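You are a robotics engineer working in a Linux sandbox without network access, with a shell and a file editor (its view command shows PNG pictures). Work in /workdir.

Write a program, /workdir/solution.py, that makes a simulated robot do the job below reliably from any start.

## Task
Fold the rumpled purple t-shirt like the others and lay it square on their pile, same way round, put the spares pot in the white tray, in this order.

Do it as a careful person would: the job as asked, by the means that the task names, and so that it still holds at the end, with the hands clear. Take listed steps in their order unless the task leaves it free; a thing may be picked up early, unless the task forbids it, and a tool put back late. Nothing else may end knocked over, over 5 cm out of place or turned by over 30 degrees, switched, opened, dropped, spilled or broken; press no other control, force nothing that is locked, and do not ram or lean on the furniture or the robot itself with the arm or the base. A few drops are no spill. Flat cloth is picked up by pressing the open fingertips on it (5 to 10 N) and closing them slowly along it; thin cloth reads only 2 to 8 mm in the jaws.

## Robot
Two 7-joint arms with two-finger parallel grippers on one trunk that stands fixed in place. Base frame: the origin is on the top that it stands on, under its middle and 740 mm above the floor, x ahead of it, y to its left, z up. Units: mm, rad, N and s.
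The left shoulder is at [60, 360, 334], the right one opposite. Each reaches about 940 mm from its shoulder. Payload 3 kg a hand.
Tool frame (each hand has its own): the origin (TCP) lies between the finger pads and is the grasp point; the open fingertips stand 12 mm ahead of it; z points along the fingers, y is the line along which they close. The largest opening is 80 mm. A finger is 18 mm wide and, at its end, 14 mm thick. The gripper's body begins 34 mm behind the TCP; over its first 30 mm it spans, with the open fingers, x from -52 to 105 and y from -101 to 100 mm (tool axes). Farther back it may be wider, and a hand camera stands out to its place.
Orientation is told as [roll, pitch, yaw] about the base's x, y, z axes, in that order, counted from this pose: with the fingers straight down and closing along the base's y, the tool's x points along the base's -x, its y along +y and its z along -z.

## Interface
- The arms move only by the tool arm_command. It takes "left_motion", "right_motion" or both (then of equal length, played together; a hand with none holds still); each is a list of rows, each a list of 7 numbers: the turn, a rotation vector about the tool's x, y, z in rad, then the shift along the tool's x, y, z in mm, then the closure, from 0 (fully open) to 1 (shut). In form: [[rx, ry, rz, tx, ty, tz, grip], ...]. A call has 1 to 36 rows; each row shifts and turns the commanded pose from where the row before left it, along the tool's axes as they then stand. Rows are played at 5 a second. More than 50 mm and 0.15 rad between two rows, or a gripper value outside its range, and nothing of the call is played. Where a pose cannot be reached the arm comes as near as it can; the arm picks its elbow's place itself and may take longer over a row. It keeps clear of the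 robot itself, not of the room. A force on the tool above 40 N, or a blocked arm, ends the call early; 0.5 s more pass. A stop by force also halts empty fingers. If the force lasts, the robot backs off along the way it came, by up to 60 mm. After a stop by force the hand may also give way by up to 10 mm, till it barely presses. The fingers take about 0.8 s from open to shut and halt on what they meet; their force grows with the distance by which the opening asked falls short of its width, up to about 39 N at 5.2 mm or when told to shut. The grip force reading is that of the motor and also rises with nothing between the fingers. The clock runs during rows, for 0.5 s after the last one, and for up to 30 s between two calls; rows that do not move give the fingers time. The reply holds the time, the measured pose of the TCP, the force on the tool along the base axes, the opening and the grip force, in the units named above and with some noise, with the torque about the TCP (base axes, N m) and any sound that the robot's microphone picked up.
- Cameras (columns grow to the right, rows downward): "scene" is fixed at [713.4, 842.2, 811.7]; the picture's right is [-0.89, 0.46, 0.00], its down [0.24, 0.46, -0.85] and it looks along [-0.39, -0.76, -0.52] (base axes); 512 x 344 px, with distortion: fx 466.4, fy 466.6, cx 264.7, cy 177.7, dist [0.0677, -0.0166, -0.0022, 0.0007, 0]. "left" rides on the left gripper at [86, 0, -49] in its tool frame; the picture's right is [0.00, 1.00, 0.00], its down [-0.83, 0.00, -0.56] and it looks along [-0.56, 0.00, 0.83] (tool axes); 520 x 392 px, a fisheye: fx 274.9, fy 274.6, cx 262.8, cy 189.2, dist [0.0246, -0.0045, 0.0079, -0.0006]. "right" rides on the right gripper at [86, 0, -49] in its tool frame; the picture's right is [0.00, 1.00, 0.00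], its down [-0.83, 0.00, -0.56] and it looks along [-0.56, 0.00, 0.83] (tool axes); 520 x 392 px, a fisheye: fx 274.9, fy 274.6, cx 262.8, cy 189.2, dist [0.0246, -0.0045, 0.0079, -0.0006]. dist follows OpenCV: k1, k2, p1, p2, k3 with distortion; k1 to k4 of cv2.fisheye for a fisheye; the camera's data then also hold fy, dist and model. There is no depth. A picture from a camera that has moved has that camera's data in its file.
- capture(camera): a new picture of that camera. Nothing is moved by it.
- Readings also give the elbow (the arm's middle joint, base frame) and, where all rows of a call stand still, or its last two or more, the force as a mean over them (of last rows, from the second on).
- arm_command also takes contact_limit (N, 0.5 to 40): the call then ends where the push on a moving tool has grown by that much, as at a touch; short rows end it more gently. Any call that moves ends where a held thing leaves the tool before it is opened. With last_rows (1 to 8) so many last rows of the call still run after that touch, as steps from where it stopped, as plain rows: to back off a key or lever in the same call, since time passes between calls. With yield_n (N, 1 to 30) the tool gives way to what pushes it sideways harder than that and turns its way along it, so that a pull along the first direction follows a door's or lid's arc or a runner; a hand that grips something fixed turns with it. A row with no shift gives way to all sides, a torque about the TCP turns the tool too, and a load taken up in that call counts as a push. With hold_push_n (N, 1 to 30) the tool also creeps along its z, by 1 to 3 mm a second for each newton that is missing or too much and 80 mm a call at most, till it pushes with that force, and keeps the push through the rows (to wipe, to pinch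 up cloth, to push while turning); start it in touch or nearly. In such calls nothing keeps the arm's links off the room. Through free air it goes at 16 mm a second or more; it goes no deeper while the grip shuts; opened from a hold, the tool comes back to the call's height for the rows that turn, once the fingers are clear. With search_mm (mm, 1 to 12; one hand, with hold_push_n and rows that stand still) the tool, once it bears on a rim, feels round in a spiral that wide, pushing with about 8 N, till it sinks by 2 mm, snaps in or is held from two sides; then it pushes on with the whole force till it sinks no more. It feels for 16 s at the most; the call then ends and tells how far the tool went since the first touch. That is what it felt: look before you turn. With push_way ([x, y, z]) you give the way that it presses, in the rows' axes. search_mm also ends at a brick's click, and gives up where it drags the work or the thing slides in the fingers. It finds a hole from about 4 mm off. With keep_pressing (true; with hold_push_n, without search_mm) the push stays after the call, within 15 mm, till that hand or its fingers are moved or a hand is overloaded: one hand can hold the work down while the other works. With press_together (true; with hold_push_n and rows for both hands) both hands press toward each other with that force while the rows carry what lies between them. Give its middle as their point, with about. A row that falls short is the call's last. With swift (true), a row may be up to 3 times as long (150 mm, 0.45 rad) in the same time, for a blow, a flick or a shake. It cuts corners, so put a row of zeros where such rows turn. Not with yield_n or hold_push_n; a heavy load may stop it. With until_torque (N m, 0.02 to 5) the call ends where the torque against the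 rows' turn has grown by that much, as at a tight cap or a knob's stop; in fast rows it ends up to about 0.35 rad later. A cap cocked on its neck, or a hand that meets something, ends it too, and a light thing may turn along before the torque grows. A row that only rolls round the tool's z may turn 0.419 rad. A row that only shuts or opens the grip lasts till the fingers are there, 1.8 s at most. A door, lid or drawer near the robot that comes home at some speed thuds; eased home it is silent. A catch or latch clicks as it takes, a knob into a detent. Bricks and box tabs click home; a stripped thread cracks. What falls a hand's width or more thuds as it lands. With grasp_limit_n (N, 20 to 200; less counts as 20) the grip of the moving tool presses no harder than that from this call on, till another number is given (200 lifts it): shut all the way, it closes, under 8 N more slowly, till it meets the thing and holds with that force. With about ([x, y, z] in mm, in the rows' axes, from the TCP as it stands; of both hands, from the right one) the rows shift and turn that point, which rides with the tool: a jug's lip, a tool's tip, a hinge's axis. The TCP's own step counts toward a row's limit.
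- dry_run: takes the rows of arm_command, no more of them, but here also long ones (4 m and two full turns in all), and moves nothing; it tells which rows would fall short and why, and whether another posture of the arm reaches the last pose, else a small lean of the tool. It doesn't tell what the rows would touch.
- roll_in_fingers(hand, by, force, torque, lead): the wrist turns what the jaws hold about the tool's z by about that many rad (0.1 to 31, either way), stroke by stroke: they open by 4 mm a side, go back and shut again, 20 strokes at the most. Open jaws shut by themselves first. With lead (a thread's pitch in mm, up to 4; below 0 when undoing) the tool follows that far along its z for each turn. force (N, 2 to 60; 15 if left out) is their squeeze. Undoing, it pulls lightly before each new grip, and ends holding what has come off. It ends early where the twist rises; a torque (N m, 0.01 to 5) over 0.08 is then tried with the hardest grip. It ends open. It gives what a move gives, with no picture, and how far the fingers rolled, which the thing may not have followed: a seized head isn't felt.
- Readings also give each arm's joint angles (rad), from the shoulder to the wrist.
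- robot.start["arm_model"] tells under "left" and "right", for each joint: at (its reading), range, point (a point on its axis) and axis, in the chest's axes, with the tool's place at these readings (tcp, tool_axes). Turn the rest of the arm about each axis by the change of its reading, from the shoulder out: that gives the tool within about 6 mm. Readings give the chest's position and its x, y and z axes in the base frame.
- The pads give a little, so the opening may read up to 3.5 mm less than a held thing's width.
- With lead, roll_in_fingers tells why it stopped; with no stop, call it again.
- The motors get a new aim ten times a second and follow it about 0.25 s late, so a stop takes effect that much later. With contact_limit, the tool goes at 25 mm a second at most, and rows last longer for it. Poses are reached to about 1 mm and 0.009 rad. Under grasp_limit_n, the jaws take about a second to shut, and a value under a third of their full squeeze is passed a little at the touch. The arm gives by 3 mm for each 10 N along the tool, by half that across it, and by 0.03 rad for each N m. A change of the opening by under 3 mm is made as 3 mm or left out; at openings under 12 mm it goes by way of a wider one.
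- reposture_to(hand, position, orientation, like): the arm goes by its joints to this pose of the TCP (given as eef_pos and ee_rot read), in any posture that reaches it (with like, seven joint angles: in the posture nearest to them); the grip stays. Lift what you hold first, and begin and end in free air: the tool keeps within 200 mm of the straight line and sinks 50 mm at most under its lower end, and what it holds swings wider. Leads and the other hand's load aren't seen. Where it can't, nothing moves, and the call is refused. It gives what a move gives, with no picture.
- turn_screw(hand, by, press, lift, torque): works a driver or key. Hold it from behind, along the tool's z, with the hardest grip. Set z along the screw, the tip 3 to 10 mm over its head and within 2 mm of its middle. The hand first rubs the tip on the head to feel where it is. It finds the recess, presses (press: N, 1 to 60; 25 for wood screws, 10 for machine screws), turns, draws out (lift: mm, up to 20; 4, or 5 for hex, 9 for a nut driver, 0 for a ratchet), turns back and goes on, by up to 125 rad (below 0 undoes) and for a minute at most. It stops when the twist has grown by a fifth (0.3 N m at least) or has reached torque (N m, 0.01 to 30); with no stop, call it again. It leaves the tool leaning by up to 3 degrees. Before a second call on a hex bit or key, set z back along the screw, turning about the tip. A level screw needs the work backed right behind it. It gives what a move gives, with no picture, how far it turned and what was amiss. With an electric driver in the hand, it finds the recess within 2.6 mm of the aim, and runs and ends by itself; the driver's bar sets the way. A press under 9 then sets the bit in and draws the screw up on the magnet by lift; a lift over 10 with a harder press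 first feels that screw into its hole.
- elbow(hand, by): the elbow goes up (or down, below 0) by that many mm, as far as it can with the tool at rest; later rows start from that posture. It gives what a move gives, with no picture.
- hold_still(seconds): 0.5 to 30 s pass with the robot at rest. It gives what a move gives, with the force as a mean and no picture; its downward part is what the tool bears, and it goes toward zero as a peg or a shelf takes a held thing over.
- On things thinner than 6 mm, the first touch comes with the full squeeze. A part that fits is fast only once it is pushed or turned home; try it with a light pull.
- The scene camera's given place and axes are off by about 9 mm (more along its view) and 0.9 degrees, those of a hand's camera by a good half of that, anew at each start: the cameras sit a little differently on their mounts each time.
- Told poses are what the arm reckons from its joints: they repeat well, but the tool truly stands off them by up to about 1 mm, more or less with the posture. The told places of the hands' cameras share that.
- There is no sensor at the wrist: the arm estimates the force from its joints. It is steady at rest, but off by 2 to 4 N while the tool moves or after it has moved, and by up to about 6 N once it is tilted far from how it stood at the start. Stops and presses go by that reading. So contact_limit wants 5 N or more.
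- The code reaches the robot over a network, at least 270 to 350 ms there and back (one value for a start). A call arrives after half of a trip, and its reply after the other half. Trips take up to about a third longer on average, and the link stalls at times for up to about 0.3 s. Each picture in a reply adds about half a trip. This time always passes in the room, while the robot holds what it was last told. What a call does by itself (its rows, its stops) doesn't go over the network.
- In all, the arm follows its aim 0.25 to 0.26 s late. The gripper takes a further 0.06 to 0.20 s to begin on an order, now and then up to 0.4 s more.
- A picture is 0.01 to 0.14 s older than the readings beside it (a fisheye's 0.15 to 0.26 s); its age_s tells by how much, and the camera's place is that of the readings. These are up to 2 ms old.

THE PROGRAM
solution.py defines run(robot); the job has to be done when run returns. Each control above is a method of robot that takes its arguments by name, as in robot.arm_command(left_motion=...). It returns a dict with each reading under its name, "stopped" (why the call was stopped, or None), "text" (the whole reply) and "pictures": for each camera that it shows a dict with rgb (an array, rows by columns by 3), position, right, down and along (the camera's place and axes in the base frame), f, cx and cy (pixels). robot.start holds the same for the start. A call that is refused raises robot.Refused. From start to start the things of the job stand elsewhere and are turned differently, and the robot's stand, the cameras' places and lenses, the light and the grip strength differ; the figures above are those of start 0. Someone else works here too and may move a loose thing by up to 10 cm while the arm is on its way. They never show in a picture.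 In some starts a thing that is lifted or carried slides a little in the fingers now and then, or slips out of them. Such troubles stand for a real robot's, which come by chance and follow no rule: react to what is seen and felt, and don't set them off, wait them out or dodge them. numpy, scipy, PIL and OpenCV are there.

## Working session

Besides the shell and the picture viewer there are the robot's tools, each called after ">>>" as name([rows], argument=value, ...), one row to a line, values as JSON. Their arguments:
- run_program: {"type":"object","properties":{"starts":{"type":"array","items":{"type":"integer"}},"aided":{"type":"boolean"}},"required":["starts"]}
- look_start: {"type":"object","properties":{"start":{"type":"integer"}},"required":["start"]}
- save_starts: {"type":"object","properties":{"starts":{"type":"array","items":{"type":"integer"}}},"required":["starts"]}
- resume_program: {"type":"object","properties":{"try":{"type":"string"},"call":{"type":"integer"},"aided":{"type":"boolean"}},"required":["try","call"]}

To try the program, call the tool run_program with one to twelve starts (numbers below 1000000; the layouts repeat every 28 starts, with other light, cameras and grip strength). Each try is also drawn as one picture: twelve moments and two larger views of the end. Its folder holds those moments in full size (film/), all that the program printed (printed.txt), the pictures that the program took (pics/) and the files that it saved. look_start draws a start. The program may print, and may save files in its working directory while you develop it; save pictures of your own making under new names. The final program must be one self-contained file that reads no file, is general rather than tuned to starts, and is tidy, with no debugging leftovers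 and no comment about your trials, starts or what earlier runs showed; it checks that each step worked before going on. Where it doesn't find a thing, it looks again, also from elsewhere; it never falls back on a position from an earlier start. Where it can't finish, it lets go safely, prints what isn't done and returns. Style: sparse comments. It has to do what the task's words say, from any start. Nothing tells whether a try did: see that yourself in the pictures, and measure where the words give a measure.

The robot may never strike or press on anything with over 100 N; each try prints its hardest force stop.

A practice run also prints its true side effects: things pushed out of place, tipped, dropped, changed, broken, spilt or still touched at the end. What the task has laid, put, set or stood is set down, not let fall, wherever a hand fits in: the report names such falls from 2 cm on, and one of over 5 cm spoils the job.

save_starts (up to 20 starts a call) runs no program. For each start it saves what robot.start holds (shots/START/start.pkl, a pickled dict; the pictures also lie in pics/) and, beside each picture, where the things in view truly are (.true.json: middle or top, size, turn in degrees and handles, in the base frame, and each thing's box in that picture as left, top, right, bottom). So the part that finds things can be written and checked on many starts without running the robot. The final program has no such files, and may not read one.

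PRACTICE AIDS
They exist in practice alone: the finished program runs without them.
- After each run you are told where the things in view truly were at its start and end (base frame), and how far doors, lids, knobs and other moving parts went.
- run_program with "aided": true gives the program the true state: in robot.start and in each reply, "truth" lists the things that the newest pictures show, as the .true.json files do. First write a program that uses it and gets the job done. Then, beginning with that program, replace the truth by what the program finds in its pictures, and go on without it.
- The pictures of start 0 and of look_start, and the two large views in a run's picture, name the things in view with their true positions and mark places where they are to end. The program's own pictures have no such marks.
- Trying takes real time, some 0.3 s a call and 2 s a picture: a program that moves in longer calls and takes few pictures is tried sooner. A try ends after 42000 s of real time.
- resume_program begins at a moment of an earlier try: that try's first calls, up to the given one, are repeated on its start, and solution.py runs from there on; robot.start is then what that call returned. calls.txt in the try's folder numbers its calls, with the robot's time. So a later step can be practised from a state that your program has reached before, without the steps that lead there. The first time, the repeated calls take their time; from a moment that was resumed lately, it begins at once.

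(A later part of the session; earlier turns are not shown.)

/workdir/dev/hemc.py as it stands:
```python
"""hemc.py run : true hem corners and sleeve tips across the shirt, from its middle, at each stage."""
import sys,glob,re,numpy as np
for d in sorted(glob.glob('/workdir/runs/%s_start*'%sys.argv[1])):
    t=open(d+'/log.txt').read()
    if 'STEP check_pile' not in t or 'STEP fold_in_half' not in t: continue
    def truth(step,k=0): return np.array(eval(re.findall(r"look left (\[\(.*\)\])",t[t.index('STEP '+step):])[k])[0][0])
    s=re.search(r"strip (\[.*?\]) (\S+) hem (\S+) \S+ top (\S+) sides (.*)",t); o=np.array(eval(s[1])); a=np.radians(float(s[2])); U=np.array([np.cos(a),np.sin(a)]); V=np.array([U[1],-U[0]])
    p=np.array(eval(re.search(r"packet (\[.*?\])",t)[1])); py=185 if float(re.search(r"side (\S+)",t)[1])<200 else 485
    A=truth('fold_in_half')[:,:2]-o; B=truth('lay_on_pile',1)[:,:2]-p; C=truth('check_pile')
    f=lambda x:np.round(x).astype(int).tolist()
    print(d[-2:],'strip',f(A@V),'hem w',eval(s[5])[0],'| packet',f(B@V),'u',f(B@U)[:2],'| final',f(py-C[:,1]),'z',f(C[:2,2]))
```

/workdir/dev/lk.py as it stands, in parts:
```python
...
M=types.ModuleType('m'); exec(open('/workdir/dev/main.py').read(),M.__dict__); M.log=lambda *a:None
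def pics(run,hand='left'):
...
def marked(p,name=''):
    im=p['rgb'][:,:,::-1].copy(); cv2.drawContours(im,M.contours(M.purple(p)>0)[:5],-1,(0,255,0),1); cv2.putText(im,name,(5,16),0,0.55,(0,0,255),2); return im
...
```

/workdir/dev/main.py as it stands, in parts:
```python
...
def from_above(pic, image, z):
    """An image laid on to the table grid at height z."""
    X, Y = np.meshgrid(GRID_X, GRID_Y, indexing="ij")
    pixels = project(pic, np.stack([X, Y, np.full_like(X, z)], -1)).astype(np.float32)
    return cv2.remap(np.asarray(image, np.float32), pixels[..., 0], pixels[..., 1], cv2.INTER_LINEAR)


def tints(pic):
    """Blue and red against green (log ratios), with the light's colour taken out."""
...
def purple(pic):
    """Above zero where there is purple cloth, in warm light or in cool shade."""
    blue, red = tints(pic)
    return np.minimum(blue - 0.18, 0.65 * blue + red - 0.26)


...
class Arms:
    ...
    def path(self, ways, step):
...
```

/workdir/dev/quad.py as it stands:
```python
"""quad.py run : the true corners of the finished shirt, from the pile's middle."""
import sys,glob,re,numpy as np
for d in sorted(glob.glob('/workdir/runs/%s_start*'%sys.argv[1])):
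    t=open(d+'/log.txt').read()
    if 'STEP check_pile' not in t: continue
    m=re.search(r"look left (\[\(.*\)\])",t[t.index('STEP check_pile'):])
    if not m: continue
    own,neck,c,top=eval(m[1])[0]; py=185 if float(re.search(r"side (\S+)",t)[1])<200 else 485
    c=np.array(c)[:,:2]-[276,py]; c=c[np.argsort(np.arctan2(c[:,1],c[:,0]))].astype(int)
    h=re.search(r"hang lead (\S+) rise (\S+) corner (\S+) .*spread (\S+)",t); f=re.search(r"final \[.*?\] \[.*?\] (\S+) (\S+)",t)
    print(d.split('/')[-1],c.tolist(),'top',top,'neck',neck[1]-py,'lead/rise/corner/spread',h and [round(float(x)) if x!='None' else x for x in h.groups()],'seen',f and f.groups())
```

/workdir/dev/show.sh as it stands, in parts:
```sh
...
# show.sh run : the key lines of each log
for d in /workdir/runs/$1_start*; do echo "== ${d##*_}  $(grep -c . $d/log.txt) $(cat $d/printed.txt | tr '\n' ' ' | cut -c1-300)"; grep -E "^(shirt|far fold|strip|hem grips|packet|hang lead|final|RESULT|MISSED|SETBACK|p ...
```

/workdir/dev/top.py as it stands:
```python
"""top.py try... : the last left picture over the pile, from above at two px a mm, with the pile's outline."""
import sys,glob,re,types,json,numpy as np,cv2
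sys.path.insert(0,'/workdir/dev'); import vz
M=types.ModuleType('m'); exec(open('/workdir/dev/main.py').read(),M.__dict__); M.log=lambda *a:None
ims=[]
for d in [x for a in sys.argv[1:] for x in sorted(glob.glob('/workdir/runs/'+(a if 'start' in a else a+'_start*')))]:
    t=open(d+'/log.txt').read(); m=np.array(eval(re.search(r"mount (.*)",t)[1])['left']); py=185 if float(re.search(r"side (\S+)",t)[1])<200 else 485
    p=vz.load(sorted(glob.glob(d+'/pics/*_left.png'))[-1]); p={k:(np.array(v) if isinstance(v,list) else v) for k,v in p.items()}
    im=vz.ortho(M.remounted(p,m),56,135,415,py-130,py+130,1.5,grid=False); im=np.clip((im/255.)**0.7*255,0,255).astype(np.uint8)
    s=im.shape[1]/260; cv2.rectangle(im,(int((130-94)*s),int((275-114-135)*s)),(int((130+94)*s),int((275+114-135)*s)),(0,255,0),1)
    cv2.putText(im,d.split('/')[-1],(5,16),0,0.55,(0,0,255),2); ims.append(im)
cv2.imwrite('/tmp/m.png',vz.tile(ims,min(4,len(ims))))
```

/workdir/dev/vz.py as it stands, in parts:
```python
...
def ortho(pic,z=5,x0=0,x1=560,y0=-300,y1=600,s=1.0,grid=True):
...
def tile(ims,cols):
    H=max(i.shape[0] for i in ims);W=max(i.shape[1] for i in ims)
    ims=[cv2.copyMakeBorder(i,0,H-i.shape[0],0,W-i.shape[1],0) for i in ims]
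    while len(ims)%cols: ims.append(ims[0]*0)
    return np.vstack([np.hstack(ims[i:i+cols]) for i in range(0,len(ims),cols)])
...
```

```bash
cd /workdir; cp dev/main.py dev/main_057.py; python3 dev/quad.py 057; python3 dev/hemc.py 057; grep -E "EMPTY|MISSED|SETBACK|TEXT (out|stopped in row [0-9]* \(....?. hand\): the force on the tool passed)" runs/057*/log.txt | cut -c1-200; python3 dev/top.py 057
```

```text
057_start62 [[-108, -93], [95, -79], [99, 77], [-101, 86]] top 78.0 neck -3.0 lead/rise/corner/spread [11, 3, 83, 61] seen ('227.54', '204.83')
057_start67 [[-98, -84], [95, -74], [97, 79], [-111, 70]] top 81.0 neck 16.0 lead/rise/corner/spread [-3, -1, 94, 57] seen ('219.93', '187.44')
057_start70 [[-109, -76], [102, -67], [98, 79], [-91, 82]] top 87.0 neck 5.0 lead/rise/corner/spread [6, 7, 72, 58] seen ('225.15', '188.43')
057_start72 [[-106, -92], [90, -78], [101, 81], [-105, 85]] top 81.0 neck -3.0 lead/rise/corner/spread [-4, 2, 83, 59] seen ('227.06', '198.19')
057_start74 [[-120, -88], [96, -76], [99, 73], [-107, 67]] top 79.0 neck -21.0 lead/rise/corner/spread [5, 0, 85, 57] seen None
057_start76 [[-108, -86], [88, -78], [90, 81], [-98, 90]] top 83.0 neck 13.0 lead/rise/corner/spread [13, 0, 88, 57] seen ('228.47', '194.58')
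057_start78 [[-103, -81], [94, -76], [101, 82], [-81, 100]] top 80.0 neck 17.0 lead/rise/corner/spread [5, 3, 81, 59] seen ('217.12', '195.18')
057_start79 [[-109, -85], [93, -75], [94, 83], [-106, 94]] top 80.0 neck 6.0 lead/rise/corner/spread [7, -4, 99, 58] seen ('223.65', '190.09')
057_start80 [[-108, -96], [96, -80], [95, 75], [-104, 90]] top 81.0 neck 2.0 lead/rise/corner/spread [4, 3, 79, 57] seen ('224.0', '188.0')
057_start81 [[-103, -87], [99, -78], [99, 90], [-100, 91]] top 81.0 neck 12.0 lead/rise/corner/spread [5, 3, 85, 62] seen ('223.0', '194.0')
057_start82 [[-101, -95], [92, -76], [96, 74], [-118, 74]] top 83.0 neck 21.0 lead/rise/corner/spread [9, 0, 87, 57] seen ('224.32', '192.27')
057_start83 [[-106, -102], [94, -72], [96, 76], [-106, 84]] top 85.0 neck -13.0 lead/rise/corner/spread [12, 5, 75, 57] seen ('225.57', '204.97')
62 strip [18, -32, 70, -72] hem w (-83, 84) | packet [15, -44, 66, -80] u [204, 209] | final [48, -70, 64, -50] z [44, 52]
67 strip [26, -31, 68, -74] hem w (-79, 78) | packet [-3, -45, 56, -90] u [207, 220] | final [23, -42, 56, -63] z [44, 56]
70 strip [21, -32, 71, -78] hem w (-80, 78) | packet [4, -31, 63, -89] u [201, 217] | final [17, -41, 64, -73] z [46, 43]
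72 strip [34, -44, 51, -77] hem w (-77, 78) | packet [22, -63, 45, -85] u [198, 194] | final [70, -64, 50, -61] z [59, 60]
74 strip [22, -26, 70, -76] hem w (-82, 81) | packet [8, -31, 61, -89] u [193, 205] | final [30, -35, 73, -61] z [52, 46]
76 strip [39, -18, 66, -74] hem w (-68, 72) | packet [58, -8, 65, -77] u [188, 227] | final [61, -49, 53, -51] z [53, 47]
78 strip [10, -35, 65, -73] hem w (-74, 82) | packet [12, -29, 62, -83] u [208, 215] | final [46, -23, 51, -54] z [59, 61]
79 strip [19, -41, 63, -74] hem w (-81, 84) | packet [9, -57, 54, -88] u [205, 203] | final [44, -55, 48, -61] z [43, 52]
80 strip [28, -34, 61, -68] hem w (-81, 80) | packet [21, -22, 63, -72] u [206, 206] | final [62, -41, 62, -34] z [47, 43]
81 strip [27, -27, 58, -64] hem w (-74, 83) | packet [13, -46, 58, -71] u [194, 205] | final [60, -38, 55, -45] z [45, 59]
82 strip [19, -40, 64, -75] hem w (-76, 77) | packet [-12, -39, 61, -83] u [194, 216] | final [57, -53, 59, -20] z [44, 43]
83 strip [8, -32, 63, -76] hem w (-87, 83) | packet [8, -39, 64, -79] u [190, 197] | final [47, -54, 56, -27] z [43, 46]
runs/057_start76/log.txt:   EMPTY ['right']
runs/057_start76/log.txt:   TEXT out of reach ['right hand out of reach, approached as far as the arm can: row 10 (row 10: the arm would meet the other arm; short by 16.0 mm and 0.017 rad)']
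runs/057_start76/log.txt:   TEXT out of reach ['right hand out of reach, approached as far as the arm can: row 1 (row 1: the arm would meet the other arm; short by 10.0 mm and 0.0 rad)']
runs/057_start76/log.txt:   TEXT out of reach ['right hand out of reach, approached as far as the arm can: row 1 (row 1: the arm would meet the other arm; short by 7.0 mm and 0.0 rad)']
runs/057_start76/log.txt:   TEXT out of reach ['right hand out of reach, approached as far as the arm can: row 1 (row 1: the arm would meet the other arm; short by 5.0 mm and 0.0 rad)']
runs/057_start76/log.txt:   TEXT out of reach ['right hand out of reach, approached as far as the arm can: row 1 (row 1: the arm would meet the other arm; short by 12.0 mm and 0.0 rad)']
runs/057_start76/log.txt:   EMPTY ['left', 'right']
runs/057_start76/log.txt:   TEXT out of reach ['right hand out of reach, approached as far as the arm can: row 1 (row 1: the arm would meet the other arm; short by 4.0 mm and 0.0 rad)']
runs/057_start76/log.txt:   TEXT out of reach ['left hand out of reach, approached as far as the arm can: row 1 (row 1: the arm would meet the other arm; short by 5.0 mm and 0.0 rad)']
runs/057_start76/log.txt:   TEXT out of reach ['left hand out of reach, approached as far as the arm can: row 1 (row 1: the arm would meet the other arm; short by 9.0 mm and 0.0 rad)']
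runs/057_start79/log.txt:SETBACK the pot is not where it was
```

View /tmp/m.png

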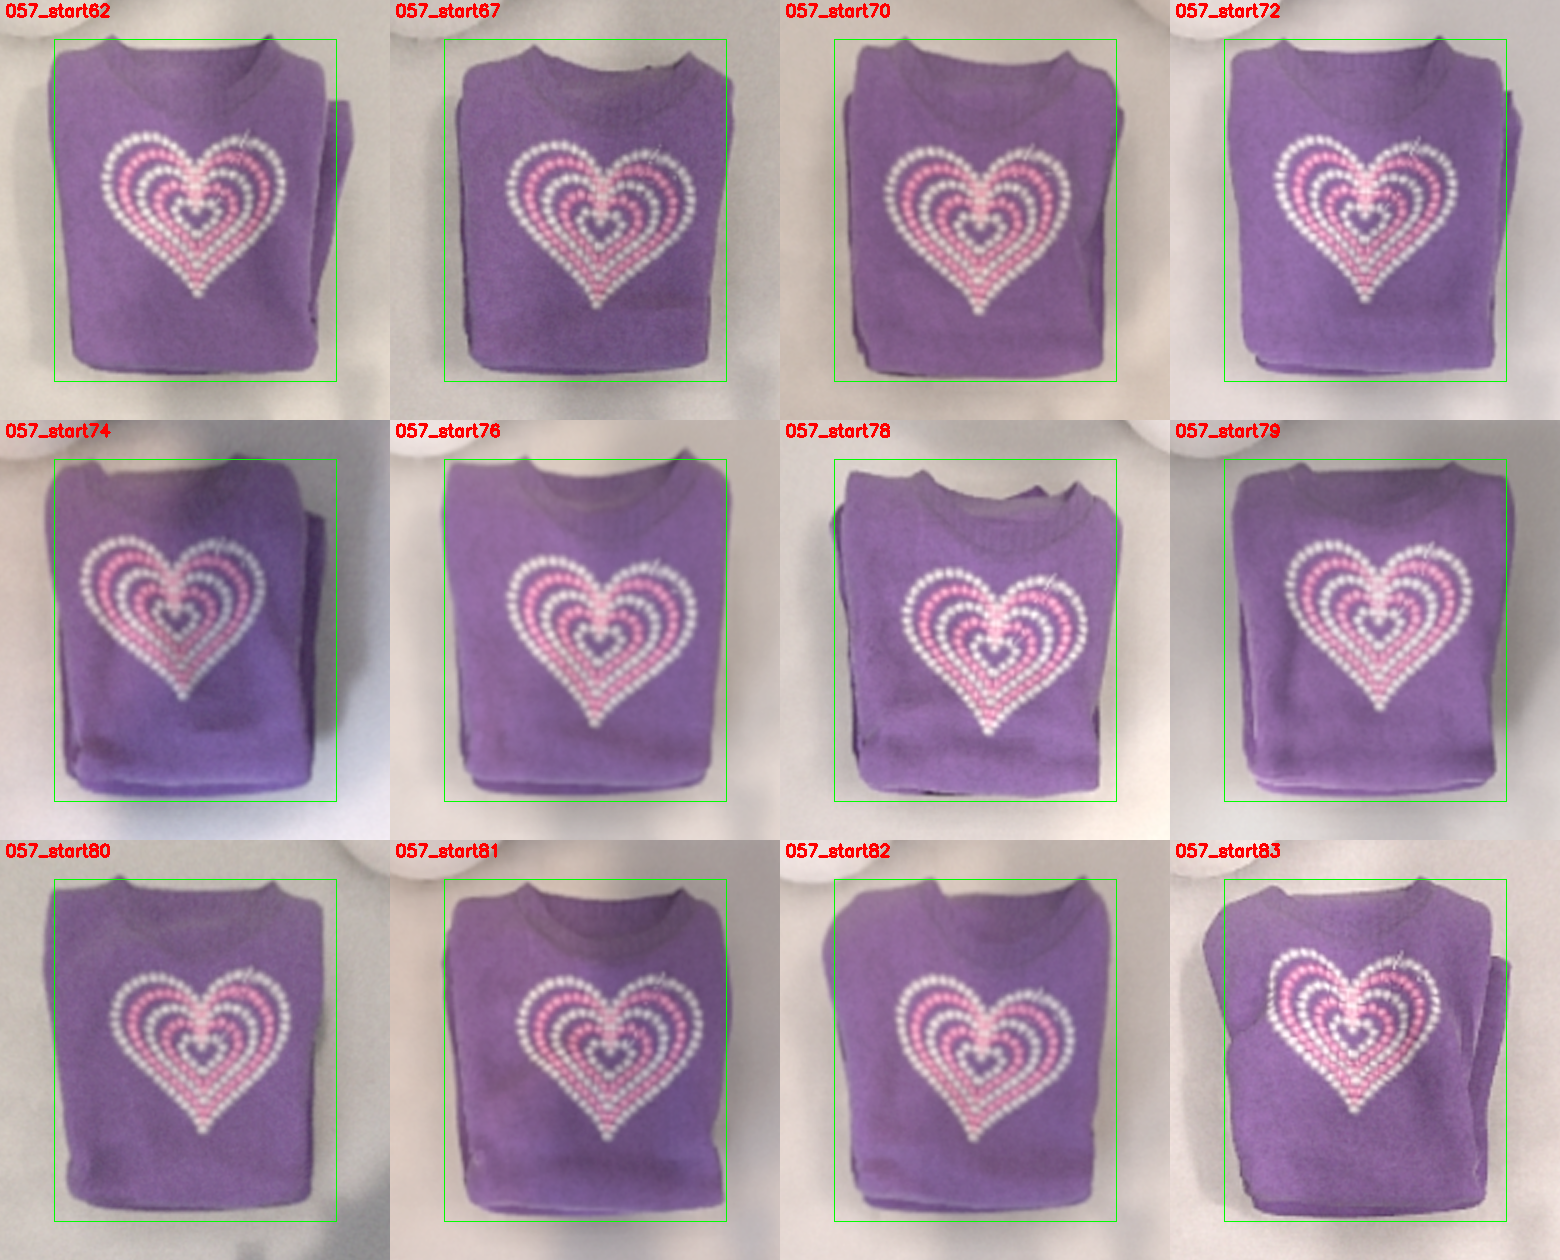

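```bash
cd /workdir; awk '/STEP fold_far_side/{f=1} /STEP lay_on_pile/{f=0} f' runs/057_start76/log.txt | grep -v "look left" | sed -e 's/np.float64//g' -e 's/\(\.[0-9]\)[0-9]*/\1/g' | cut -c1-150 | sed -n '9,44p'; cat > /tmp/c.py <<'EOF'
import sys; sys.path.insert(0,'/workdir/dev')
from lk import *
p=pics('057_start74')('check_pile',0); b,r=M.tints(p)
c=M.from_above(p,(M.purple(p)>0.1)&(b>r+0.12),59)>0.5
im=np.dstack([c*255]*3).astype(np.uint8)[180:480,1200:1500]
q=pics('057_start76')('fold_in_half',0)
cv2.imwrite('/tmp/m.png',vz.tile([marked(p),im,vz.ortho(q,8,170,470,-95,405,1.0,grid=False)],3))
EOF
python3 /tmp/c.py
```

```text
  l n=2 t=113.3 [530.8, 307.8, -111.3] off [-0.2, 0.8, 0.3] w 80.0 F [-2.1, -2.3, -1.9] q [-0.3, 1.4, 0.1, 1.3, 0.8, 1.7, 0.3]
tip [479.0, 278.9, -123.6] [481.7, 263.8, -128.1] 1.0 [[479.0, 261.0, -134.0], [479.0, 263.0, -131.0], [479.0, 261.0, -132.0]]
  l n=6 t=116.8 [479.6, 247.7, -116.0] off [-0.0, 0.0, 0.1] w 2.6 F [-1.5, 0.1, 0.0] q [-0.2, 1.5, 0.1, 1.3, 0.6, 1.8, 0.3]
  r n=10 t=125.0 [474.4, -48.2, 14.8] off [1.4, 0.5, 2.5] w 0.2 F [-3.3, -0.7, 4.5] q [0.5, 0.5, 0.1, 2.3, -0.1, 0.3, -0.8]
   EMPTY ['right']
  r n=3 t=126.4 [472.9, -49.1, 49.9] off [-0.1, -0.3, -0.1] w 30.2 F [0.1, 0.0, -1.1] q [0.5, 0.4, 0.1, 2.3, -0.1, 0.4, -0.8]
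  r n=9 t=129.8 [469.9, -43.0, 14.8] off [1.5, 0.4, 2.5] w 3.2 F [0.5, 0.2, 4.1] q [0.6, 0.5, 0.1, 2.3, -0.1, 0.3, -0.8]
far fold 60.7 79.5 release -109.4 -45.1
  l n=35 t=137.7 [309.8, 267.1, 81.9] off [-0.4, 0.5, -0.1] w 2.4 F [-2.4, -0.1, 0.4] q [-1.0, 0.4, 0.8, 2.8, 0.8, 1.0, -3.5]
  r n=35 t=137.7 [360.5, -25.9, 26.5] off [1.0, 0.5, 0.5] w 3.0 F [-0.6, -2.3, 1.0] q [1.3, 0.5, -0.5, 2.6, -0.5, -0.0, -0.2]
  l n=3 t=139.5 [325.4, 309.9, 102.7] off [-0.4, 0.7, -0.3] w 39.6 F [-0.6, -0.1, 0.6] q [-1.1, 0.3, 0.7, 2.7, 0.7, 1.2, -3.4]
  r n=4 t=141.1 [336.5, -25.2, 64.4] off [1.0, -0.1, 0.4] w 39.8 F [-1.5, -0.3, -2.4] q [1.5, 0.3, -0.6, 2.7, -0.5, 0.1, -0.1]
  l n=7 t=143.8 [439.0, 285.4, 219.7] off [0.0, 0.0, -0.3] w 47.6 F [-2.4, -1.4, -0.3] q [-0.9, 0.1, 0.7, 2.4, 0.8, 1.5, -2.4]
  r n=7 t=143.8 [429.5, -126.5, 140.7] off [0.5, 0.1, 0.7] w 39.8 F [-2.2, 1.4, 0.3] q [0.8, 0.1, -0.3, 2.5, 0.2, 0.7, -0.8]
  r settle t=145.9 [449.6, -286.4, 220.2] q [0.2, -0.2, 0.0, 2.6, 0.0, 0.9, -0.2] dev 0.0 None
STEP fold_in_half
  l settle t=150.6 [403.0, 150.2, 341.0] q [0.3, -0.1, 0.1, 2.1, 0.2, 1.7, 0.4] dev 0.1 None
strip [343.2, -5.1] 87.0 hem -43.3 -60.0 top 380.1 sides [(-68, 72), (-75, 77), (-77, 82), (-77, 85), (-73, 83), (-83, 82), (-80, 83)]
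hem grips {'right': (-49.1), 'left': (64.2)} {'left': (-28.6), 'right': (-36.3)}
  r settle t=154.0 [297.2, 53.6, 99.9] q [0.5, 0.3, 0.5, 2.4, -0.0, 0.5, 1.1] dev 0.0 None
  l settle t=159.1 [550.4, -18.6, 159.4] q [0.5, 0.7, 0.1, 1.5, 0.2, 1.4, -2.7] dev 0.0 None
  l n=10 t=163.4 [406.0, -37.6, 44.8] off [0.0, -0.4, -0.2] w 44.4 F [-1.9, 1.5, -3.1] q [1.5, 0.9, -0.8, 1.9, 0.9, 1.3, -3.0]
  r n=10 t=163.4 [293.4, -24.1, 49.1] off [1.1, 14.8, 4.1] w 42.8 F [-0.5, 1.1, -1.2] q [0.4, 0.3, 0.5, 2.6, 0.0, 0.4, 0.9]
   TEXT out of reach ['right hand out of reach, approached as far as the arm can: row 10 (row 10: the arm would meet the other arm; short by 16.0 mm a
  l n=9 t=164.4 [406.5, -36.4, 42.3] off [0.5, 0.7, 26.8] w 44.4 F [-0.7, 1.2, -2.9] q [1.5, 0.9, -0.8, 1.9, 1.0, 1.3, -3.0]
  r n=9 t=164.4 [293.4, -29.0, 46.9] off [1.1, 9.9, 31.4] w 42.8 F [-1.8, 1.2, -0.4] q [0.4, 0.3, 0.5, 2.6, 0.0, 0.4, 0.9]
   TEXT out of reach ['right hand out of reach, approached as far as the arm can: row 1 (row 1: the arm would meet the other arm; short by 10.0 mm and
  l n=9 t=165.4 [405.6, -36.8, 37.0] off [-0.3, 0.3, 21.5] w 44.4 F [0.6, 0.9, -0.4] q [1.5, 0.9, -0.8, 1.9, 1.0, 1.3, -3.1]
  r n=9 t=165.4 [292.9, -30.6, 44.5] off [0.6, 8.3, 29.0] w 42.8 F [-1.6, 1.4, 0.3] q [0.4, 0.3, 0.5, 2.6, 0.0, 0.4, 0.9]
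   TEXT out of reach ['right hand out of reach, approached as far as the arm can: row 1 (row 1: the arm would meet the other arm; short by 7.0 mm and 
  l n=9 t=166.4 [405.3, -36.7, 34.5] off [-0.6, 0.4, 19.0] w 44.4 F [0.0, 1.8, -1.2] q [1.5, 0.9, -0.8, 1.9, 1.0, 1.3, -3.1]
  r n=9 t=166.4 [292.7, -31.8, 41.9] off [0.4, 7.1, 26.4] w 42.8 F [-2.2, 1.0, 1.1] q [0.4, 0.3, 0.5, 2.6, 0.0, 0.3, 0.9]
   TEXT out of reach ['right hand out of reach, approached as far as the arm can: row 1 (row 1: the arm would meet the other arm; short by 5.0 mm and 
  l n=8 t=167.4 [406.5, -37.1, 31.5] off [0.5, 0.0, 16.0] w 44.4 F [-0.7, 3.2, -1.0] q [1.5, 0.9, -0.8, 1.9, 1.0, 1.3, -3.1]
  r n=8 t=167.4 [292.3, -33.1, 41.9] off [0.0, 5.8, 26.4] w 42.8 F [-2.1, 1.7, 0.8] q [0.4, 0.3, 0.5, 2.6, 0.0, 0.3, 0.9]
   TEXT out of reach ['right hand out of reach, approached as far as the arm can: row 1 (row 1: the arm would meet the other arm; short by 12.0 mm and
```

View /tmp/m.png

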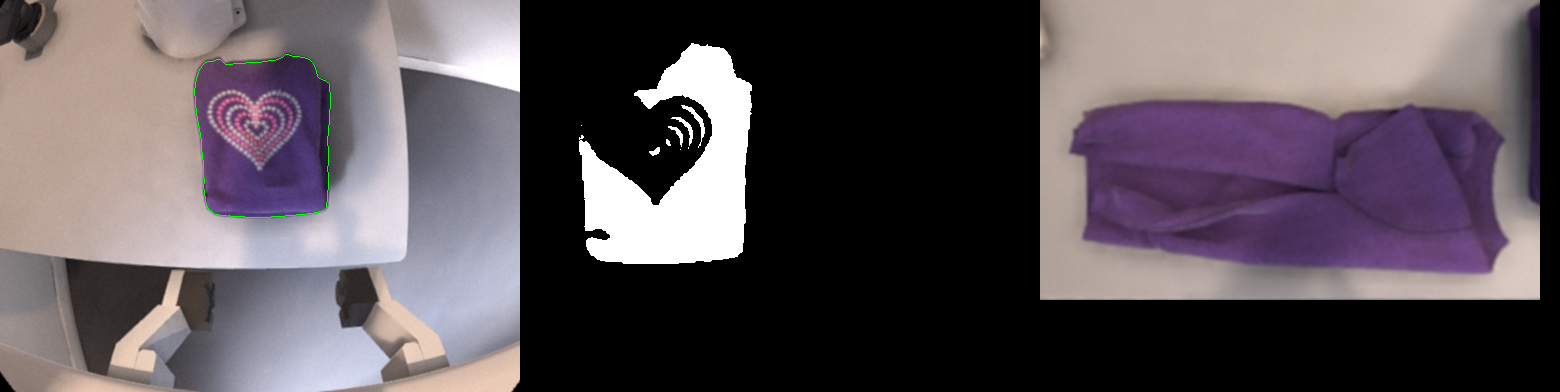

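```bash
cd /workdir; ls; ls dev; sed -n 1,330p dev/main.py
```

```text
dev
pics
runs
shots
solution.py
start0
build.sh
cal.py
cal2.py
cam.py
e1.py
e10.py
e11.py
e12.py
e13.py
e14.py
e2.py
e3.py
e4.py
e5.py
e6.py
e7.py
e8.py
e9.py
exp.txt
fake.py
fin.py
fk.py
fk2.py
fk3.py
fk4.py
fk5.py
fk6.py
fk7.py
hangview.py
hemc.py
hemv.py
idn.py
kin.py
last.sh
laytail.py
lib0.py
lk.py
main.py
main_025.py
main_037.py
main_041.py
main_047.py
main_055.py
main_056.py
main_057.py
mktail.py
mont.py
outl.pkl
quad.py
show.sh
spread.py
sub.py
t1.py
t2.py
t3.py
t4.py
t5.py
t6.py
t7.py
tail.py
tail_dry.py
tail_dry2.py
tail_pot.py
tail_walk.py
top.py
var.sh
var2.sh
vis.py
vz.py
"""Folds the rumpled t-shirt, lays it on the pile, then puts the spares pot in the white tray.

The shirt is hung from a sleeve, spread face down by one side, folded in three lengthwise and in
half across, and turned over on to the pile. Lengths are in mm, angles in degrees.
"""
import re
from contextlib import suppress

import cv2
import numpy as np
from numpy.linalg import norm
from scipy.ndimage import gaussian_filter1d
from scipy.optimize import least_squares
from scipy.spatial.transform import Rotation as Rot

HANDS = ("left", "right")
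SHOULDER = {"left": np.array([60.0, 360.0, 334.0]), "right": np.array([60.0, -360.0, 334.0])}
FINGERS_DOWN = np.diag([-1.0, 1.0, -1.0])
CAMERA_PLACE, CAMERA_TILT = np.array([86.0, 0.0, -49.0]), 34.0
HAND_SPHERES = np.array([[0, -75, -60, 27], [0, -35, -60, 27], [0, 35, -60, 27], [0, 75, -60, 27],
                         [0, -45, -8, 14], [0, 45, -8, 14], [-36, 0, -55, 18], [88, 0, -50, 20],
                         [0, 0, -130, 46], [0, 0, -210, 52]], float)
GRID_X, GRID_Y = np.arange(-60.0, 640.0), np.arange(-860.0, 740.0)
UP = np.array([0.0, 0.0, 1.0])
AJAR, SHUT = 0.4, 1.0

SHIRT_LENGTH, SHIRT_HALF_WIDTH = 411.0, 140.0
SLEEVE_TIP = (-80.0, 240.0)  # from the neck, along and across the shirt
FOLDED_LENGTH, FOLDED_WIDTH, PILE_TOP = 227.0, 187.0, 41.0
STRIP_WIDTH = 162.0  # narrower than the pile, as the side folds open a little while the packet hangs
TAPER = 9.0  # by which the strip is narrower at the hem, so that this stays hidden under the chest
SLIP = 14.0  # by which the packet's collar half grows when the fingers gather its fold
INSET = (22.0, 30.0)  # of the left and the right hand from the packet's sides
POT_MIDDLE, POT_GRIP = 17.0, 25.0


def log(*a):  #D
    with open("log.txt", "a") as f:  #D
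        print(*[np.round(x, 2).tolist() if isinstance(x, (np.ndarray, float)) else x for x in a], file=f)  #D
#D
#D
class Setback(Exception):
    """A step did not work."""


class Blocked(Setback):
    """A move fell short."""


class Missed(Setback):
    """A grasp came up empty and disturbed nothing, so the step can be repeated."""


# ---------------------------------------------------------------- geometry

def unit(v):
    return np.asarray(v, float) / norm(v)


def heading(angle):
    return np.array([np.cos(np.radians(angle)), np.sin(np.radians(angle))])


def bearing(v):
    return np.degrees(np.arctan2(v[1], v[0]))


def farthest(points, direction):
    return points[np.argmax(points @ direction)]


def turn(axis, angle):
    return Rot.from_rotvec(np.radians(angle) * np.asarray(axis, float)).as_matrix()


def tool(yaw=0.0, pitch=0.0, roll=0.0):
    """Turned about the vertical, then with the wrist leant to +x (pitch) and to -y (roll)."""
    return Rot.from_euler("zyx", [yaw, pitch, roll], degrees=True).as_matrix() @ FINGERS_DOWN


def pointing(fingers, camera_side=UP, spin=0.0):
    z = unit(fingers)
    x = unit(camera_side - z * (z @ camera_side))
    return np.stack([x, np.cross(z, x), z], 1) @ turn(UP, spin)


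def leaning(way, lean):
    """Fingers down, with the camera and the wrist's lean toward a level direction."""
    way = np.array([*way, 0.0])
    return turn(np.cross(UP, way), lean) @ pointing(-UP, way)


def overhead(camera, tilt=0.0):
    Q = tool(0, CAMERA_TILT + tilt)
    return np.asarray(camera, float) - Q @ CAMERA_PLACE, Q, AJAR


def wrist_room(hand, p, Q):
    """How much farther the wrist is from the shoulder than in the fully bent arm."""
    joint = p - 210 * Q[:, 2] - SHOULDER[hand]
    to_elbow = 320 * UP + 0.3 * joint * [1, 1, 0] - joint
    return norm(joint + 88 * unit(to_elbow - Q[:, 2] * (to_elbow @ Q[:, 2]))) - 212


def within_reach(hand, p, yaw, pitch, room=15):
    """The pose, moved and leant as far as needed for the arm to be neither too bent nor too straight."""
    aside = p[1] - SHOULDER[hand][1]
    p = np.array([max(p[0], SHOULDER[hand][0] + np.sqrt(max(0.0, 188 ** 2 - aside ** 2))), p[1], p[2]])
    while wrist_room(hand, p, tool(yaw, pitch)) < room and pitch < 45:
        pitch += 1
    while wrist_room(hand, p, tool(yaw, pitch)) > 470 and pitch > 0:
        pitch -= 1
    p[2] = max(p[2], pitch - 2)
    return p, tool(yaw, pitch)


def approaches(p, leans):
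    """The right hand's leaning postures at p, those clearest of the post and of its own base first."""
    def merit(azimuth, lean):
        Q = turn(UP, azimuth) @ tool(0, lean)
        centres, radii = p + HAND_SPHERES[:, :3] @ Q.T, HAND_SPHERES[:, 3]
        post = norm(centres[:, :2], axis=1) - radii - np.where(centres[:, 2] < 130, 62, 22)
        base = norm((centres - SHOULDER["right"])[:, :2], axis=1) - radii - np.where(centres[:, 2] < 45, 90, 70)
        return min(post.min(), base.min(), wrist_room("right", p, Q), 50) - 0.1 * abs(azimuth) - 3 * lean, Q
    rated = [merit(azimuth, lean) for azimuth in range(-90, 91, 10) for lean in leans]
    return [Q for _, Q in sorted(rated, key=lambda pair: -pair[0])]


def joints_for(model, p, Q, guess):
    """Joint angles near a guess, above all in the third joint, for a pose in the chest's frame."""
    def error(q):
        place, rotation = np.array(model["tcp"], float), np.array(model["tool_axes"], float).T
        for point, axis, angle in reversed(list(zip(model["point"], model["axis"], q - model["at"]))):
            R = Rot.from_rotvec(angle * unit(axis)).as_matrix()
            place, rotation = point + R @ (place - point), R @ rotation
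        return np.r_[place - p, 300 * Rot.from_matrix(rotation @ Q.T).as_rotvec(), (q - guess) * [3, 1, 9, 1, 1, 1, 1]]
    low, high = (np.array(model["range"]) + [0.05, -0.05]).T
    return least_squares(error, np.clip(guess, low + 0.01, high - 0.01), bounds=(low, high), max_nfev=30).x


def rows_between(poses):
    return [[float(x) for x in (*Rot.from_matrix(R.T @ Q).as_rotvec(), *(R.T @ (q - p)), closure)]
            for (p, R, _), (q, Q, closure) in zip(poses, poses[1:])]


class Frame:
    """Coordinates on the table: u along a direction, v to the right of it."""

    def __init__(self, origin, along):
        self.origin, self.U = np.asarray(origin, float), unit(along)
        self.V = np.array([self.U[1], -self.U[0]])

    def at(self, u, v, *z):
        return np.array([*(self.origin + u * self.U + v * self.V), *z])

    def of(self, points):
        return (points - self.origin) @ self.U, (points - self.origin) @ self.V


# ---------------------------------------------------------------- cameras

def project(pic, points):
    d = np.asarray(points, float) - pic["position"]
    x, y, z = d @ pic["right"], d @ pic["down"], d @ pic["along"]
    r = np.hypot(x, y) + 1e-9
    t = np.arctan2(r, z)
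    scale = t * np.polyval([*pic["dist"][::-1], 1], t * t) / r
    return np.stack([x * scale * pic["f"] + pic["cx"], y * scale * pic["fy"] + pic["cy"]], -1)


def rays(pic, pixels):
    a, b = (pixels[..., 0] - pic["cx"]) / pic["f"], (pixels[..., 1] - pic["cy"]) / pic["fy"]
    t = r = np.hypot(a, b) + 1e-9
    for _ in range(8):
        t = r / np.polyval([*pic["dist"][::-1], 1], t * t)
    local = np.stack([a / r * np.sin(t), b / r * np.sin(t), np.cos(t)], -1)
    return local @ np.array([pic["right"], pic["down"], pic["along"]])


def on_plane(pic, pixels, level, axis=2):
    d = rays(pic, pixels)
    return pic["position"] + d * ((level - pic["position"][axis]) / d[..., axis])[..., None]


def remounted(pic, mount):
    """The picture with its camera shifted and turned on its mount."""
    axes = np.array([pic["right"], pic["down"], pic["along"]], float)
    right, down, along = Rot.from_rotvec(mount[3:6]).as_matrix() @ axes
    return {**pic, "position": pic["position"] + mount[:3] @ axes, "right": right, "down": down, "along": along}


def from_above(pic, image, z):
    """An image laid on to the table grid at height z."""
    X, Y = np.meshgrid(GRID_X, GRID_Y, indexing="ij")
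    pixels = project(pic, np.stack([X, Y, np.full_like(X, z)], -1)).astype(np.float32)
    return cv2.remap(np.asarray(image, np.float32), pixels[..., 0], pixels[..., 1], cv2.INTER_LINEAR)


def tints(pic):
    """Blue and red against green (log ratios), with the light's colour taken out."""
    image = cv2.GaussianBlur(np.asarray(pic["rgb"], np.float32), (0, 0), 0.7) + 4
    r, g, b = np.moveaxis(np.log(image), 2, 0)
    blue, red = b - g, r - g
    pale = (image.mean(2) > 80) & (image.max(2) < 250) & (np.abs(blue) < 0.25) & (np.abs(red) < 0.3)
    if pale.sum() > 500:
        return blue - np.median(blue[pale]), red - np.median(red[pale])
    return blue, red


def purple(pic):
    """Above zero where there is purple cloth, in warm light or in cool shade."""
    blue, red = tints(pic)
    return np.minimum(blue - 0.18, 0.65 * blue + red - 0.26)


def pink(blue, red):
    return (red > 0.25) & (red > blue + 0.12) & (blue > 0.03)


def brightness(pic):
    return np.log(np.asarray(pic["rgb"], np.float32).mean(2) + 8)


def past_gripper(pic):
    """Where the picture shows the room rather than the hand's own fingers."""
    clear = np.ones(pic["rgb"].shape[:2])
    clear[275:, :205] = clear[275:, 315:] = clear[345:] = 0
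    return clear


def contours(mask):
    found = cv2.findContours(mask.astype(np.uint8), cv2.RETR_EXTERNAL, cv2.CHAIN_APPROX_NONE)[0]
    return sorted(found, key=cv2.contourArea, reverse=True)


def on_table(contour):
    return contour[:, 0, ::-1] + np.array([GRID_X[0], GRID_Y[0]])


# ---------------------------------------------------------------- finding things

def find_shirt(pic, y_limit, z=4.0):
    """The loose shirt's outline, counter-clockwise."""
    found = contours((from_above(pic, purple(pic), z) > 0) & (GRID_Y < y_limit))
    if found and cv2.contourArea(found[0]) > 8000:
        return on_table(found[0])


def find_cuff(outline):
    """A short straight edge between two square corners: each corner with its inward direction."""
    if outline is None:
        return None
    ring = gaussian_filter1d(np.tile(outline, (3, 1)), 2, axis=0)
    walked = np.r_[0, np.cumsum(norm(np.diff(ring, axis=0), axis=1))]
    ring = np.stack([np.interp(np.arange(walked[-1]), walked, ring[:, k]) for k in (0, 1)], 1)
    best, cuff = 2.7, None
    for i in range(len(ring) // 3, 2 * len(ring) // 3):
        for j in range(i + 78, i + 100, 3):
            edge = Frame(ring[i + 7], ring[j - 7] - ring[i + 7])
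            ends, sides = ring[[i - 3, j + 3]], [unit(ring[i - 17] - ring[i - 3]), unit(ring[j + 17] - ring[j + 3])]
            cost = np.abs(edge.of(ring[i + 7:j - 7])[1]).mean() + 3 * sum(norm(s + edge.V) for s in sides)
            if cost < best:
                best = cost
                cuff = [(p + s * edge.of(p)[1], unit(s + k * edge.U)) for p, s, k in zip(ends, sides, (1, -1))]
    log("   cuff", best)  #D
    return cuff


def find_print(pic, z):
    """The points of the heart that is printed on a shirt's front."""
    blue, red = tints(pic)
    cloth = from_above(pic, (purple(pic) > 0.1) & (blue > red + 0.12), z) > 0.5
    rest = cv2.morphologyEx((~cloth).astype(np.uint8), cv2.MORPH_CLOSE, np.ones((11, 11)))
    _, labels, stats, _ = cv2.connectedComponentsWithStats(rest)
    for label, (_, _, width, height, area) in enumerate(stats):
        if label and 5000 < area < 11000 and max(width, height) < 140:
            return np.argwhere(labels == label) + [GRID_X[0], GRID_Y[0]]


def find_heart(pic):
    heart = find_print(pic, PILE_TOP)
    return None if heart is None else heart.mean(0)


def find_pile(pic, top=PILE_TOP):
    """The pile's frame (u runs from the collars to the folded edges), its length and its width."""
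    heart = find_print(pic, top)
    if heart is None:
        return None
    for contour in contours(from_above(pic, purple(pic), top - 8) > 0):
        outline = on_table(contour).astype(np.float32)
        if cv2.pointPolygonTest(outline, tuple(heart.mean(0)), False) > 0:
            a, b, c, _ = cv2.boxPoints(cv2.minAreaRect(outline))
            across, along = sorted((b - a, c - b), key=lambda side: abs(np.mean(((heart - heart.mean(0)) @ unit(side)) ** 3)))
            if 190 < norm(along) < 270 and 150 < norm(across) < 230:
                to_tip = np.mean(((heart - heart.mean(0)) @ along) ** 3)
                log("   skew", float(to_tip / np.std(heart @ along) ** 3), float(np.mean(((heart - heart.mean(0)) @ across) ** 3) / np.std(heart @ across) ** 3))  #D
                return Frame((a + c) / 2, along * np.sign(to_tip)), norm(along), norm(across)


def find_edge(pic):
    """Points on the table's front edge, where the top gives way to the dark floor."""
    clear = cv2.erode(from_above(pic, past_gripper(pic), 0), np.ones((21, 21))) > 0.99
    level = cv2.GaussianBlur(from_above(pic, brightness(pic), 0), (0, 0), 1.5)
    drop = (level[:-6] - level[6:]) * (clear[:-6] & clear[6:]) * (GRID_X[3:-3, None] > 380)
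    columns = np.flatnonzero((np.abs(GRID_Y - pic["position"][1]) < 350) & (GRID_Y % 10 == 0))
    rows = drop[:, columns].argmax(0)
    points = np.stack([GRID_X[rows + 3], GRID_Y[columns], 0 * rows], 1)[drop[rows, columns] > 0.35]
    if len(points) >= 10:
        points = points[np.abs(points[:, 0] - np.median(points[:, 0])) < 10]
    if len(points) >= 10:
        return points


def find_pot(pic):
    blue, red = tints(pic)
    on_shirt = cv2.blur(((purple(pic) > 0) & (blue > red)).astype(np.float32), (31, 31)) > 0.08
    patches = (pink(blue, red) & ~on_shirt).astype(np.uint8)
    for contour in contours(cv2.morphologyEx(patches, cv2.MORPH_CLOSE, np.ones((5, 5)))):
        m = cv2.moments(cv2.convexHull(contour))
        if m["m00"] > 20:
            place = on_plane(pic, np.array([m["m10"], m["m01"]]) / m["m00"], POT_MIDDLE)
            sight = place - pic["position"]
            if 28 < np.sqrt(m["m00"]) * norm(sight) / pic["f"] < 52 and sight @ pic["along"] > 0:
                return place[:2]


def find_tray(pic, near=None):
    """The tray's frame: four straight rims of the right size round a plain, pale floor.
```

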